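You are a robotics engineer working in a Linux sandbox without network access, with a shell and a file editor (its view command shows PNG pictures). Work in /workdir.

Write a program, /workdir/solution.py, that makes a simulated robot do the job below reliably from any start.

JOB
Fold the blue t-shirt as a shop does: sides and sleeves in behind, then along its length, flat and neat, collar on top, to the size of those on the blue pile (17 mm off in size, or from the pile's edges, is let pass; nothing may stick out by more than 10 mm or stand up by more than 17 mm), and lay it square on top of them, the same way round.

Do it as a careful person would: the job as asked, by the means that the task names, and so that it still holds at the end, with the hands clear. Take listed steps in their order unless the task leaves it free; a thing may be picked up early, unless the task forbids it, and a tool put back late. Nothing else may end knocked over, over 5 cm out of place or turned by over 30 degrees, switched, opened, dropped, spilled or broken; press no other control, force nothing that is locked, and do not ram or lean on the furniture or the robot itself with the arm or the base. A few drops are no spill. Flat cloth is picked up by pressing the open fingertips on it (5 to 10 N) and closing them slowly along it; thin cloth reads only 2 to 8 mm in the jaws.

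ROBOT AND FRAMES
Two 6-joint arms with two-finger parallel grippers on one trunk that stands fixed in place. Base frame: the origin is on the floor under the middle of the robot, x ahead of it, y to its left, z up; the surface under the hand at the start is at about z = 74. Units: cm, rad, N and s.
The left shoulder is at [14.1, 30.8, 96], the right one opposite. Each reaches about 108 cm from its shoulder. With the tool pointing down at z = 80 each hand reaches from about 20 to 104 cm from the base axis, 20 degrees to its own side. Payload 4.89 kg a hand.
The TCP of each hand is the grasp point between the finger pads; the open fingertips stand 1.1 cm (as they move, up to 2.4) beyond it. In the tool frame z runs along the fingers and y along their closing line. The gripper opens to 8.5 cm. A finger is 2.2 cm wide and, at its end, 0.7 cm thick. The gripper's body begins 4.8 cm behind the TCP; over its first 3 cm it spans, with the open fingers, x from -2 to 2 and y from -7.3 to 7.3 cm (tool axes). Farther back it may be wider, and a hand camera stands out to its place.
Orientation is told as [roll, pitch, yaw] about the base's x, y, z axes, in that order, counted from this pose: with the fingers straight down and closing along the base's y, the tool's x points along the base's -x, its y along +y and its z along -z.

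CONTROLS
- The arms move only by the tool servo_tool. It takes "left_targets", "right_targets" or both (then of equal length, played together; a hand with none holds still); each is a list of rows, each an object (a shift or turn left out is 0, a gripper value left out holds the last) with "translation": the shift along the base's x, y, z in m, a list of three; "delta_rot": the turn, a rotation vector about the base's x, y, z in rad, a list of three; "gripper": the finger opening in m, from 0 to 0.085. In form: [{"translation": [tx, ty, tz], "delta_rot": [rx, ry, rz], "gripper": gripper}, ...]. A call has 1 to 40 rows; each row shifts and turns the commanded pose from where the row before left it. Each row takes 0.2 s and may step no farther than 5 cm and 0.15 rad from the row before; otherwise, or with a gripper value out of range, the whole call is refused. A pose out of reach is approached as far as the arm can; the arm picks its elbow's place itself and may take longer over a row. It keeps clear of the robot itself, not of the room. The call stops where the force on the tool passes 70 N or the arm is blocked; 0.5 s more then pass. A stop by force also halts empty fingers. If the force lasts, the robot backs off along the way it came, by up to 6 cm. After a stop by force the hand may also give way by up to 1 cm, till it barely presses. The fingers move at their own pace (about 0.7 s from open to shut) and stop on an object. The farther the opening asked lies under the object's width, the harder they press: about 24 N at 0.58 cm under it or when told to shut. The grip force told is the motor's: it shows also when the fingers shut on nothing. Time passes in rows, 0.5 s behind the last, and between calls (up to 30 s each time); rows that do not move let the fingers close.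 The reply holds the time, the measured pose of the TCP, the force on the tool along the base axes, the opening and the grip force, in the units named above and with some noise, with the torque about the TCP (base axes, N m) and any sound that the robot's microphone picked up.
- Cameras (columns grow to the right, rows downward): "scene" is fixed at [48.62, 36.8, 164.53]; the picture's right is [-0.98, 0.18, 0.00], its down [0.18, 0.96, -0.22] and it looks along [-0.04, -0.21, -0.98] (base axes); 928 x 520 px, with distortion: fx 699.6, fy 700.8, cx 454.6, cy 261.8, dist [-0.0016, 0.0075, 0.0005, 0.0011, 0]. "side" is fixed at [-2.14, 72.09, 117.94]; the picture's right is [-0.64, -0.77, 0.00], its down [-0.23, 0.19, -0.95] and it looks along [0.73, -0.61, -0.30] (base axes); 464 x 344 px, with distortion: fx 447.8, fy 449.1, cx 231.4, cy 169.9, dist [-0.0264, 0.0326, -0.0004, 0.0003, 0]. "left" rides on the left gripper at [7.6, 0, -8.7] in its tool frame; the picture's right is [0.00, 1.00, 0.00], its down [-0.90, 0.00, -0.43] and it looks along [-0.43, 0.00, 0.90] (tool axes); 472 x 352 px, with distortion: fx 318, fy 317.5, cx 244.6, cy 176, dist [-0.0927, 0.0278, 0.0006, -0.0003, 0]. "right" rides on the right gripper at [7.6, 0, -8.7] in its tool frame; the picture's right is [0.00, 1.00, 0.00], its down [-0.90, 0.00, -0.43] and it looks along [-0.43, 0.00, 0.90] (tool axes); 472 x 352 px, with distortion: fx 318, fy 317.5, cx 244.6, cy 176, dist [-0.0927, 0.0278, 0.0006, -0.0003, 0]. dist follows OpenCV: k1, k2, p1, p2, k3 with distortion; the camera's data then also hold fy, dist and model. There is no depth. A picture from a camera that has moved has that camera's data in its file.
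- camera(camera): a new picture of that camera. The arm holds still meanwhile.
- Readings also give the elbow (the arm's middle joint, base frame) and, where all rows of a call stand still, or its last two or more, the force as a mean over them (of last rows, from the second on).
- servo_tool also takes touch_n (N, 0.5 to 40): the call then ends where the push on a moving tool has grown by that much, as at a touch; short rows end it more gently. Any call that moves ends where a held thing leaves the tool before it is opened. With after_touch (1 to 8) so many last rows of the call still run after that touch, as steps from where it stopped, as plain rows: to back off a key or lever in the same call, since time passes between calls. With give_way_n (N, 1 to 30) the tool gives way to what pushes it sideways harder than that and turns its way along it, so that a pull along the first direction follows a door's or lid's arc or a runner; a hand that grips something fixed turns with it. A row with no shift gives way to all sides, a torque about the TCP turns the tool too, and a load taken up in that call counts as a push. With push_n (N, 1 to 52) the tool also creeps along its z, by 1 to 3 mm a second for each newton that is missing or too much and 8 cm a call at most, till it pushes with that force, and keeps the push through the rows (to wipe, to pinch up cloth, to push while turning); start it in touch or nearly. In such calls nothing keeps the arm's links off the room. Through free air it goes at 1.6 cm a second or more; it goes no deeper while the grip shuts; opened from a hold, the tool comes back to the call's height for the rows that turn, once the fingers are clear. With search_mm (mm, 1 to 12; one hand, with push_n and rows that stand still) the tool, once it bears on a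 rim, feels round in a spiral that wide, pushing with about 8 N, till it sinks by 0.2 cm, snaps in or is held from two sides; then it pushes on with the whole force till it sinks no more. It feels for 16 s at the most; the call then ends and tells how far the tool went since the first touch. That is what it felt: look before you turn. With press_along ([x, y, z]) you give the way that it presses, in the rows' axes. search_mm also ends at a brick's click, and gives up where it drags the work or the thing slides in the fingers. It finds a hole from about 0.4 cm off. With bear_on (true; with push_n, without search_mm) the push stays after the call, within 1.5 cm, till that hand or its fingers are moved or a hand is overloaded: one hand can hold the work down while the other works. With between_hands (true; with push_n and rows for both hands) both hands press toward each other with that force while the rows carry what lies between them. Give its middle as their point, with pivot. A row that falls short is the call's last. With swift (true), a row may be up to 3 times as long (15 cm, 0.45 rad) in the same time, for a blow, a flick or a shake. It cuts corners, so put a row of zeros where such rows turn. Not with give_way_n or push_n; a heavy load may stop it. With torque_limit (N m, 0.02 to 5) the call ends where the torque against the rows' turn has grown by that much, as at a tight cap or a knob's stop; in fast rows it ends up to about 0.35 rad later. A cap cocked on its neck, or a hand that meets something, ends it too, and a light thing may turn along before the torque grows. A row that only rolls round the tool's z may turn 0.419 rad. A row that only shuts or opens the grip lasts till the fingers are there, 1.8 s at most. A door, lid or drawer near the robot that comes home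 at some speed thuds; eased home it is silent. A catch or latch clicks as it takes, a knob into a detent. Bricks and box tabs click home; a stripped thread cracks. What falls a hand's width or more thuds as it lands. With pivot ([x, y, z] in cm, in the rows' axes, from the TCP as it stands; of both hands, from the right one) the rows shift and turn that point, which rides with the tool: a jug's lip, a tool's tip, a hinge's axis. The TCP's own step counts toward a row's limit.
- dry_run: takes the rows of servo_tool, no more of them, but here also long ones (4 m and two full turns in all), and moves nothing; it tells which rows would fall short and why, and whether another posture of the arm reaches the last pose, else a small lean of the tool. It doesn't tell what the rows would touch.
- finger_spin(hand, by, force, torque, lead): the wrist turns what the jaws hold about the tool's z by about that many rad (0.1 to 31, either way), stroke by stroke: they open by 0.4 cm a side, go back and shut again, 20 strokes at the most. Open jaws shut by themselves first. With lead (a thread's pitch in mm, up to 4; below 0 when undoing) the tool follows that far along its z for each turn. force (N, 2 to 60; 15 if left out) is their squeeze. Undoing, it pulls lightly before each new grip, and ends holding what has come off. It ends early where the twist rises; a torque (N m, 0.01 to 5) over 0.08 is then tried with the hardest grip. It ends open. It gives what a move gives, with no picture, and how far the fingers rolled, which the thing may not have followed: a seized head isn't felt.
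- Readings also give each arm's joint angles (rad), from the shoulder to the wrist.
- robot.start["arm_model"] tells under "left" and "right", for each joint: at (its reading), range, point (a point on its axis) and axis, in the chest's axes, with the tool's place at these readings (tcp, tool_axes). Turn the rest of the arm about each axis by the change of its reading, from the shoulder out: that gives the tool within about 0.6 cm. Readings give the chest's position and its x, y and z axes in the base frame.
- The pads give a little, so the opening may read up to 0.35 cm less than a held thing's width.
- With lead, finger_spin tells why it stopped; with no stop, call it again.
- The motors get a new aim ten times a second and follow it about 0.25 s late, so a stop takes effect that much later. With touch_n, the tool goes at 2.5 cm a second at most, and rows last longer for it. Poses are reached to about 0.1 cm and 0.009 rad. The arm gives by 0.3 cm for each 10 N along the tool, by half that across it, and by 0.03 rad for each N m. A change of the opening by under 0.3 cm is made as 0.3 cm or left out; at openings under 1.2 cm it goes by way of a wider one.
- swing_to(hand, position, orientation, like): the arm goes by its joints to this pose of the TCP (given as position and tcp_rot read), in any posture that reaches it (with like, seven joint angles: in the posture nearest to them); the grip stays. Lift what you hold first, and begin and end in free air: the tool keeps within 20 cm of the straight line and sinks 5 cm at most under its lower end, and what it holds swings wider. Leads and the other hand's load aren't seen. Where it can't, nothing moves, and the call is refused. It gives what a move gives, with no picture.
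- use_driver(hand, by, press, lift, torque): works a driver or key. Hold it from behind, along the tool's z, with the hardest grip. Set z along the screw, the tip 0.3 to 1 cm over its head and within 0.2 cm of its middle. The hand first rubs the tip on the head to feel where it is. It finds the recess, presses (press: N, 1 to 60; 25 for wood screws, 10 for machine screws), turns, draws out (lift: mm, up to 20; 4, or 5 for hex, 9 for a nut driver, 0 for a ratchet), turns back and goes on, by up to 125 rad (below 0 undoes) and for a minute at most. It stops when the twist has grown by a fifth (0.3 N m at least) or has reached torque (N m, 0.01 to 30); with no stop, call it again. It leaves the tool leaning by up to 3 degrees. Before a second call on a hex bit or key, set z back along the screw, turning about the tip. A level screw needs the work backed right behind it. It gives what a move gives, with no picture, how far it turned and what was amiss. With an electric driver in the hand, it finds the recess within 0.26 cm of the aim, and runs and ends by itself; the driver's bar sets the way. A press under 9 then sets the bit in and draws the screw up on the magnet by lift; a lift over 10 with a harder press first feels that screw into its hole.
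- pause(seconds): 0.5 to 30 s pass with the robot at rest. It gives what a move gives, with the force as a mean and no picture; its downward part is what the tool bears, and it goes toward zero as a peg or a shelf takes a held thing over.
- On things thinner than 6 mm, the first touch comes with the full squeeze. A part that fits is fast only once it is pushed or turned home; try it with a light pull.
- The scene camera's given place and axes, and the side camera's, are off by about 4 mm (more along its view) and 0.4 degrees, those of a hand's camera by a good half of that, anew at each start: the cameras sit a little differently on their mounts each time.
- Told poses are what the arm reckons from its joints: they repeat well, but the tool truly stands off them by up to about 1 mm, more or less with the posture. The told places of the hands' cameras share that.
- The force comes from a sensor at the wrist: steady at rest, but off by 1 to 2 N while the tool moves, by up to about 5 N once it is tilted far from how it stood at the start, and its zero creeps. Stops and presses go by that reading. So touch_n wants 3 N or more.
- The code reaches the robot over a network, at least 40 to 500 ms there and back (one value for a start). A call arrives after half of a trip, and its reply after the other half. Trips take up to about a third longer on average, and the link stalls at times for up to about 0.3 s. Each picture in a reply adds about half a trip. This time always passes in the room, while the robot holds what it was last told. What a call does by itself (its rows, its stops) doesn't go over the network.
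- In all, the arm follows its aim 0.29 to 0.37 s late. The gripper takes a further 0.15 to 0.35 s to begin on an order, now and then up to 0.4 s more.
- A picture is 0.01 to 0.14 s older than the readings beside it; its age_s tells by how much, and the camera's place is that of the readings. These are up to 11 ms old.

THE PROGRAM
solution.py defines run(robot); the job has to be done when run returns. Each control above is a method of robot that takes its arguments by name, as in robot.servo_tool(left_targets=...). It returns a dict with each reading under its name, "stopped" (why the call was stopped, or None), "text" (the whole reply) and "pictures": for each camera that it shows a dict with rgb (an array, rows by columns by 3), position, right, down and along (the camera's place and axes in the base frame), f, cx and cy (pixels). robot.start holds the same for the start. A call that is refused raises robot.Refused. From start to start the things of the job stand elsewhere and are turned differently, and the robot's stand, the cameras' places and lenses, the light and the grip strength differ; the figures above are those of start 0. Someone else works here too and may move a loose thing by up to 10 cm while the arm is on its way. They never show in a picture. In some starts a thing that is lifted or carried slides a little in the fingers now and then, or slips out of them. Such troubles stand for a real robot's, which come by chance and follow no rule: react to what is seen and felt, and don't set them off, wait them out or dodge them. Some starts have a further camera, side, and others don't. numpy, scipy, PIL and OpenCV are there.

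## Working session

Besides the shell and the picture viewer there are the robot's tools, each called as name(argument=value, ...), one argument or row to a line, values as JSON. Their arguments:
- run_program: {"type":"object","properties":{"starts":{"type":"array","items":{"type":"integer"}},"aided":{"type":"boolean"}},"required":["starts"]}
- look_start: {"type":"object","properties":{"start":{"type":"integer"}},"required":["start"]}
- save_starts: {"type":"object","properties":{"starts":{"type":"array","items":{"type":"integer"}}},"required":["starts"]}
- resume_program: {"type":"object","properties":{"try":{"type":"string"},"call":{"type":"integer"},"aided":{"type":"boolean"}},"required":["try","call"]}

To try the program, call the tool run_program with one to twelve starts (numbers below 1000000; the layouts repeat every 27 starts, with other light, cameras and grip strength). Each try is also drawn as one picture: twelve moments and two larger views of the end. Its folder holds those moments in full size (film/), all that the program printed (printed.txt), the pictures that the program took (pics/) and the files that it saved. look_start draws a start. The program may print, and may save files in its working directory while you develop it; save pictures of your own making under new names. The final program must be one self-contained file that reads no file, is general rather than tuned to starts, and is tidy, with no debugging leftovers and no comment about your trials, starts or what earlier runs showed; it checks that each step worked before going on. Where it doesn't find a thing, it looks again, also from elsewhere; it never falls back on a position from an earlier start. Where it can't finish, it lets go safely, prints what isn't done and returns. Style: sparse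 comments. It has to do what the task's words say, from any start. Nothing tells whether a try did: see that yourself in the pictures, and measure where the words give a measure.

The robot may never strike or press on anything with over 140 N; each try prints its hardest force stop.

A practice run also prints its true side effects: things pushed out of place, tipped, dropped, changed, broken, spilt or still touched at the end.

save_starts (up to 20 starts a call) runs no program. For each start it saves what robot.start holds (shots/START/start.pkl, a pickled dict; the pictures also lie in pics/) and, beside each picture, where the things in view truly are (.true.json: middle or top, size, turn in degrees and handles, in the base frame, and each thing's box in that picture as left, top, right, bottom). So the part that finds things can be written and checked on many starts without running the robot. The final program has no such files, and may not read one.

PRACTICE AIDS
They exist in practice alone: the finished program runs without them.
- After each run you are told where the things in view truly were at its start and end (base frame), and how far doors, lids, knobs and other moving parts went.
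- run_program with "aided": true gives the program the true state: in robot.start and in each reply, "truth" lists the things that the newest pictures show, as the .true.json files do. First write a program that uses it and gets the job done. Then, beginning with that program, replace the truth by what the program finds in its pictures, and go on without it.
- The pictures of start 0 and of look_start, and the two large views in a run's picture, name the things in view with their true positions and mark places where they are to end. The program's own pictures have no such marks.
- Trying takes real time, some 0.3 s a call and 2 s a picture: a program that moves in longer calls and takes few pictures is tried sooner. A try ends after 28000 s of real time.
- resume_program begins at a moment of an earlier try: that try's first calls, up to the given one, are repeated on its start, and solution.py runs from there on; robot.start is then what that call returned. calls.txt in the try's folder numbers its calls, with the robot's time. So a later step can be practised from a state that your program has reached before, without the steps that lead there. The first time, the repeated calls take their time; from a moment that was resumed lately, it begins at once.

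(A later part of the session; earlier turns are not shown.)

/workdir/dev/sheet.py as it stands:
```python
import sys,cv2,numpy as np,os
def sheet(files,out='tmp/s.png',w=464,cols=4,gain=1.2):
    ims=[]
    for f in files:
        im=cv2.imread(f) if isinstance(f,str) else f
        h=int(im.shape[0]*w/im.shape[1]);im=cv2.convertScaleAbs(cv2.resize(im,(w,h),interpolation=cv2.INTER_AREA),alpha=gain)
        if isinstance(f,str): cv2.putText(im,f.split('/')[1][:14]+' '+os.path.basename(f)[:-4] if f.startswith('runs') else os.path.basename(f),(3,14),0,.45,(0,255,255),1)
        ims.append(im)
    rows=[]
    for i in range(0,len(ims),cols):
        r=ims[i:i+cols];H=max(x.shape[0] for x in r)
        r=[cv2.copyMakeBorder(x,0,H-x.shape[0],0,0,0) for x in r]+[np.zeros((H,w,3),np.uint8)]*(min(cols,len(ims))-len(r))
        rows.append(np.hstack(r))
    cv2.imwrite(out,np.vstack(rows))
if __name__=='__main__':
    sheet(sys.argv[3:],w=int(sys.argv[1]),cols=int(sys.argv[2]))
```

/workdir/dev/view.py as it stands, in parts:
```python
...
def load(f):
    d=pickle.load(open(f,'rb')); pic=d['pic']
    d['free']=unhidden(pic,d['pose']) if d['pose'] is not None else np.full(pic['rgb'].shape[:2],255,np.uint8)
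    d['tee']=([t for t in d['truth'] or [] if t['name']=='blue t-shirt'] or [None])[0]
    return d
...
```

View /workdir/tmp/s1.png

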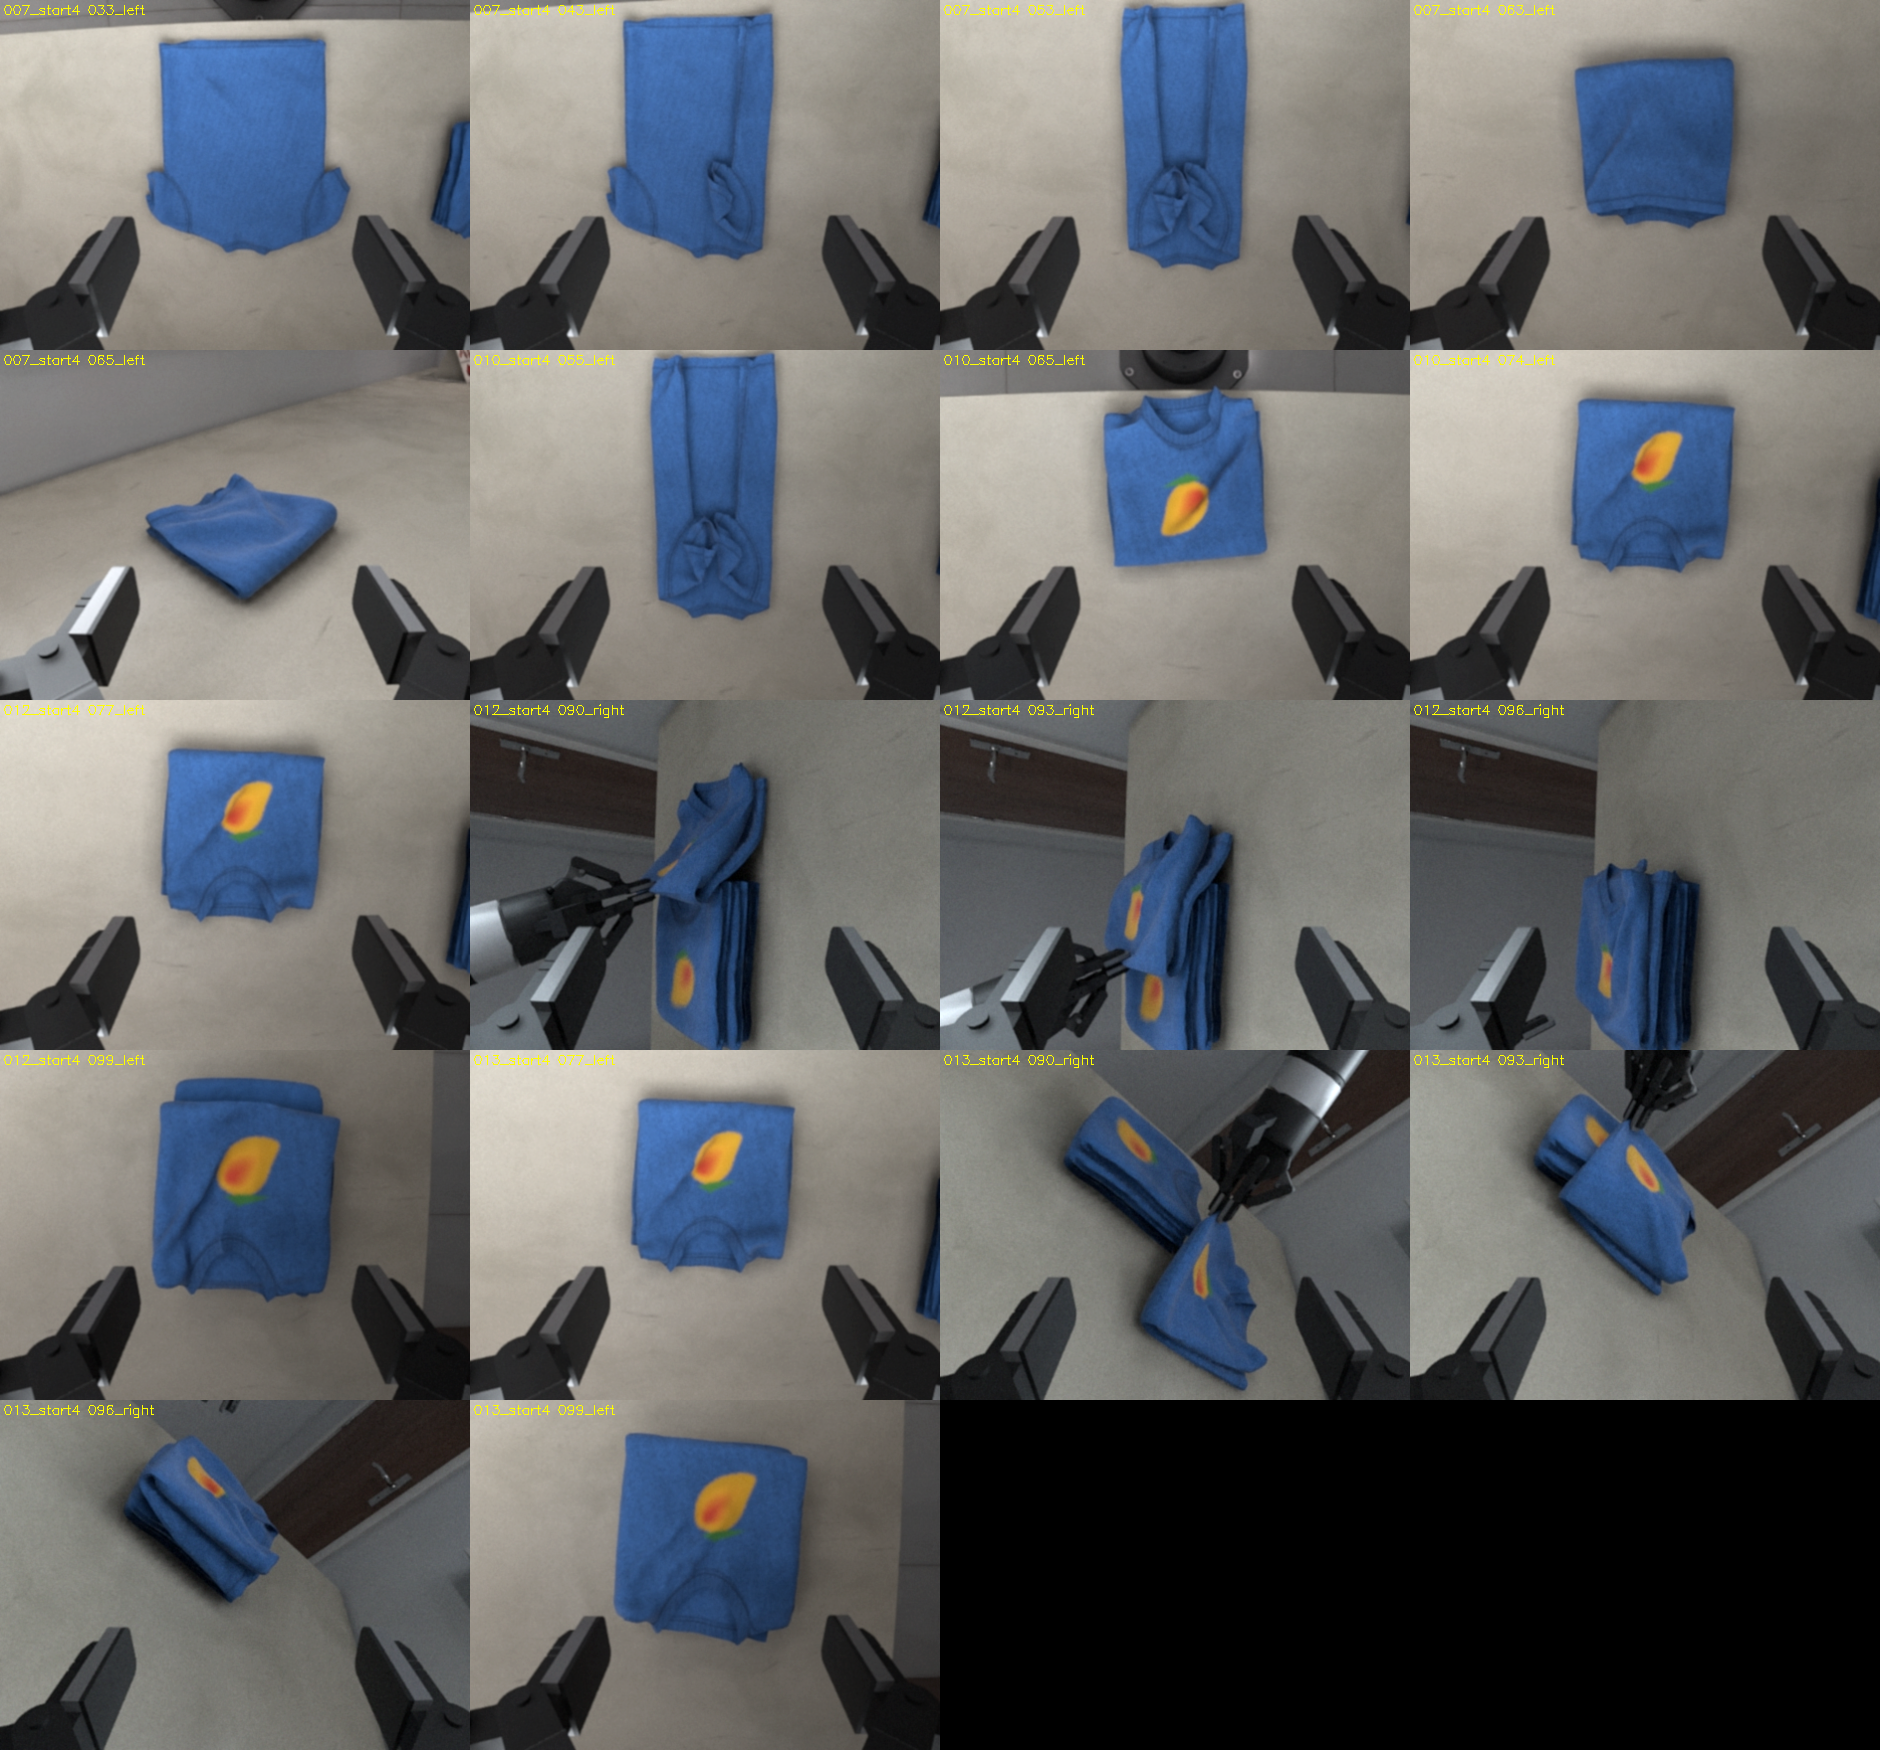

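```bash
cd /workdir; python3 - <<'E'
import pickle,glob
for r in ('012','013'):
  for f in sorted(glob.glob(f'runs/{r}_start4/p*.pkl')):
    d=pickle.load(open(f,'rb'))
    print(f,[ (t['centre'],t.get('yaw'),t.get('tilt'),t.get('top_z')) for t in d['truth']])
E
cat runs/012_start4/log.txt | cut -c1-220; tail -5 runs/012_start4/printed.txt
```

```text
runs/012_start4/p011.pkl [([83.5, 46.7, 77.9], None, None, 85.5), ([68.2, 47.5, 79.2], -92.0, 0, None), ([68.5, 46.8, 77.1], -91.0, 0, None), ([69.1, 47.2, 75.0], -93.0, 0, None)]
runs/012_start4/p013.pkl [([76.2, 47.1, 80.1], None, None, 84.6), ([66.2, 47.7, 79.2], -93.0, 0, None), ([68.3, 46.8, 77.1], -91.0, 0, None), ([68.9, 47.2, 75.0], -93.0, 0, None)]
runs/012_start4/p016.pkl [([69.1, 47.2, 81.3], None, None, 84.3), ([66.2, 47.7, 79.2], -93.0, 0, None), ([68.3, 46.8, 77.1], -91.0, 0, None), ([68.9, 47.2, 75.0], -93.0, 0, None)]
runs/012_start4/p018.pkl [([69.1, 47.2, 81.3], None, None, 84.3), ([66.2, 47.7, 79.2], -93.0, 0, None), ([68.3, 46.8, 77.1], -91.0, 0, None), ([68.9, 47.2, 75.0], -93.0, 0, None)]
runs/013_start4/p011.pkl [([83.1, 32.7, 76.4], None, None, 84.4), ([68.2, 47.5, 79.2], -92.0, 0, None), ([68.5, 46.8, 77.1], -91.0, 0, None), ([69.1, 47.2, 75.0], -93.0, 0, None)]
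runs/013_start4/p013.pkl [([72.9, 41.6, 79.9], None, None, 84.6), ([67.9, 47.9, 79.2], -92.0, 0, None), ([68.5, 46.8, 77.1], -91.0, 0, None), ([69.1, 47.2, 75.0], -93.0, 0, None)]
runs/013_start4/p016.pkl [([67.4, 46.4, 81.2], None, None, 84.7), ([67.7, 48.0, 79.2], -92.0, 0, None), ([68.5, 46.8, 77.1], -91.0, 0, None), ([69.1, 47.2, 75.0], -93.0, 0, None)]
runs/013_start4/p018.pkl [([67.4, 46.4, 81.2], None, None, 84.7), ([67.7, 48.0, 79.2], -92.0, 0, None), ([68.5, 46.8, 77.1], -91.0, 0, None), ([69.1, 47.2, 75.0], -93.0, 0, None)]
[   1] rect [59.27, 8.69, -1.97, 21.81, 20.18] 411.48
[   3] #1 t=139.4 n=7  ('l', [54.29, 8.87, 81.08], 8.51, [0.0, 0.1, 0.7])
[   8] #2 t=140.5 n=1  ('l', [54.23, 8.85, 76.76], 8.51, [0.0, -0.4, 1.1])
[  23] #3 t=142.2 n=6 {'touch_n': 3} ('l', [54.27, 8.84, 76.07], 8.51, [-0.1, -0.2, 2.7]) stopped in row 5 (left hand): the force on the tool changed by as much as was asked; the commanded pose now lies on the row's line
[ 102] #4 t=147.9 n=24 {'push_n': 4.0} ('l', [92.99, 46.56, 76.0], 8.51, [-0.2, -2.2, 4.2])
[ 120] #5 t=149.2 n=2  ('l', [92.97, 46.64, 84.81], 8.51, [0.0, -1.0, 0.1])
[ 120] top (1, 0, 0)
[ 131] #6 t=154.4 n=21  ('r', [70.6, 17.64, 93.64], 8.51, [-1.7, -1.7, 0.5])
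[ 137] #7 t=158.3 n=15  ('l', [87.46, 46.71, 82.08], 5.02, [0.6, -0.6, 0.4])
[ 143] #8 t=160.0 n=4  ('l', [87.52, 46.85, 77.41], 5.02, [0.1, -0.8, 0.5])
[ 163] #9 t=162.9 n=8  ('l', [89.04, 46.77, 77.07], 0.33, [-0.4, 0.0, 2.3])
[ 183] #10 t=165.7 n=9  ('l', [76.0, 47.25, 86.36], 0.33, [1.1, -0.9, -0.5])
[ 188] #11 pic right ([[92.5, 49.3, 74.7], [90.5, 40.4, 74.9], [84.9, 44.5, 74.9], [84.3, 48.4, 75.5]], [93.7, 45.1, 74.3], 0.24, 85.5)
[ 207] #12 t=168.1 n=5  ('l', [66.95, 47.56, 85.45], 0.33, [1.5, -1.2, -0.3])
[ 212] #13 pic right ([[84.3, 49.8, 74.7], [83.4, 41.5, 75.0], [78.4, 44.6, 79.2], [78.2, 48.7, 80.2]], [85.0, 45.5, 74.2], 0.24, 84.6)
[ 237] #14 t=170.3 n=5  ('l', [58.93, 47.82, 83.94], 0.33, [1.6, -1.2, 0.0])
[ 259] #15 t=173.1 n=9  ('l', [57.35, 47.87, 90.09], 4.49, [0.5, -0.3, -0.5])
[ 261] #16 pic right ([[79.0, 49.6, 79.4], [78.1, 41.4, 80.2], [71.4, 44.8, 80.7], [70.7, 48.8, 80.8]], [79.5, 45.6, 79.5], 0.28, 84.3)
[ 270] #17 t=178.6 n=21  ('l', [72.24, 47.46, 105.18], 8.48, [-0.5, 0.3, 0.1]) ('r', [40.0, -41.9, 111.98], 8.51, [0.4, -0.4, 0.0])
[ 272] #18 pic left ([[79.0, 49.6, 79.4], [78.1, 41.4, 80.2], [71.4, 44.8, 80.7], [70.7, 48.8, 80.8]], [79.5, 45.6, 79.5], 0.28, 84.3)
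```

```bash
cd /workdir; python3 dev/sheet.py 900 2 runs/012_start4/pics/090_right.png runs/012_start4/pics/093_right.png runs/012_start4/pics/096_right.png runs/012_start4/pics/099_left.png; cp tmp/s.png tmp/s1.png
```

```text
(no output)
```

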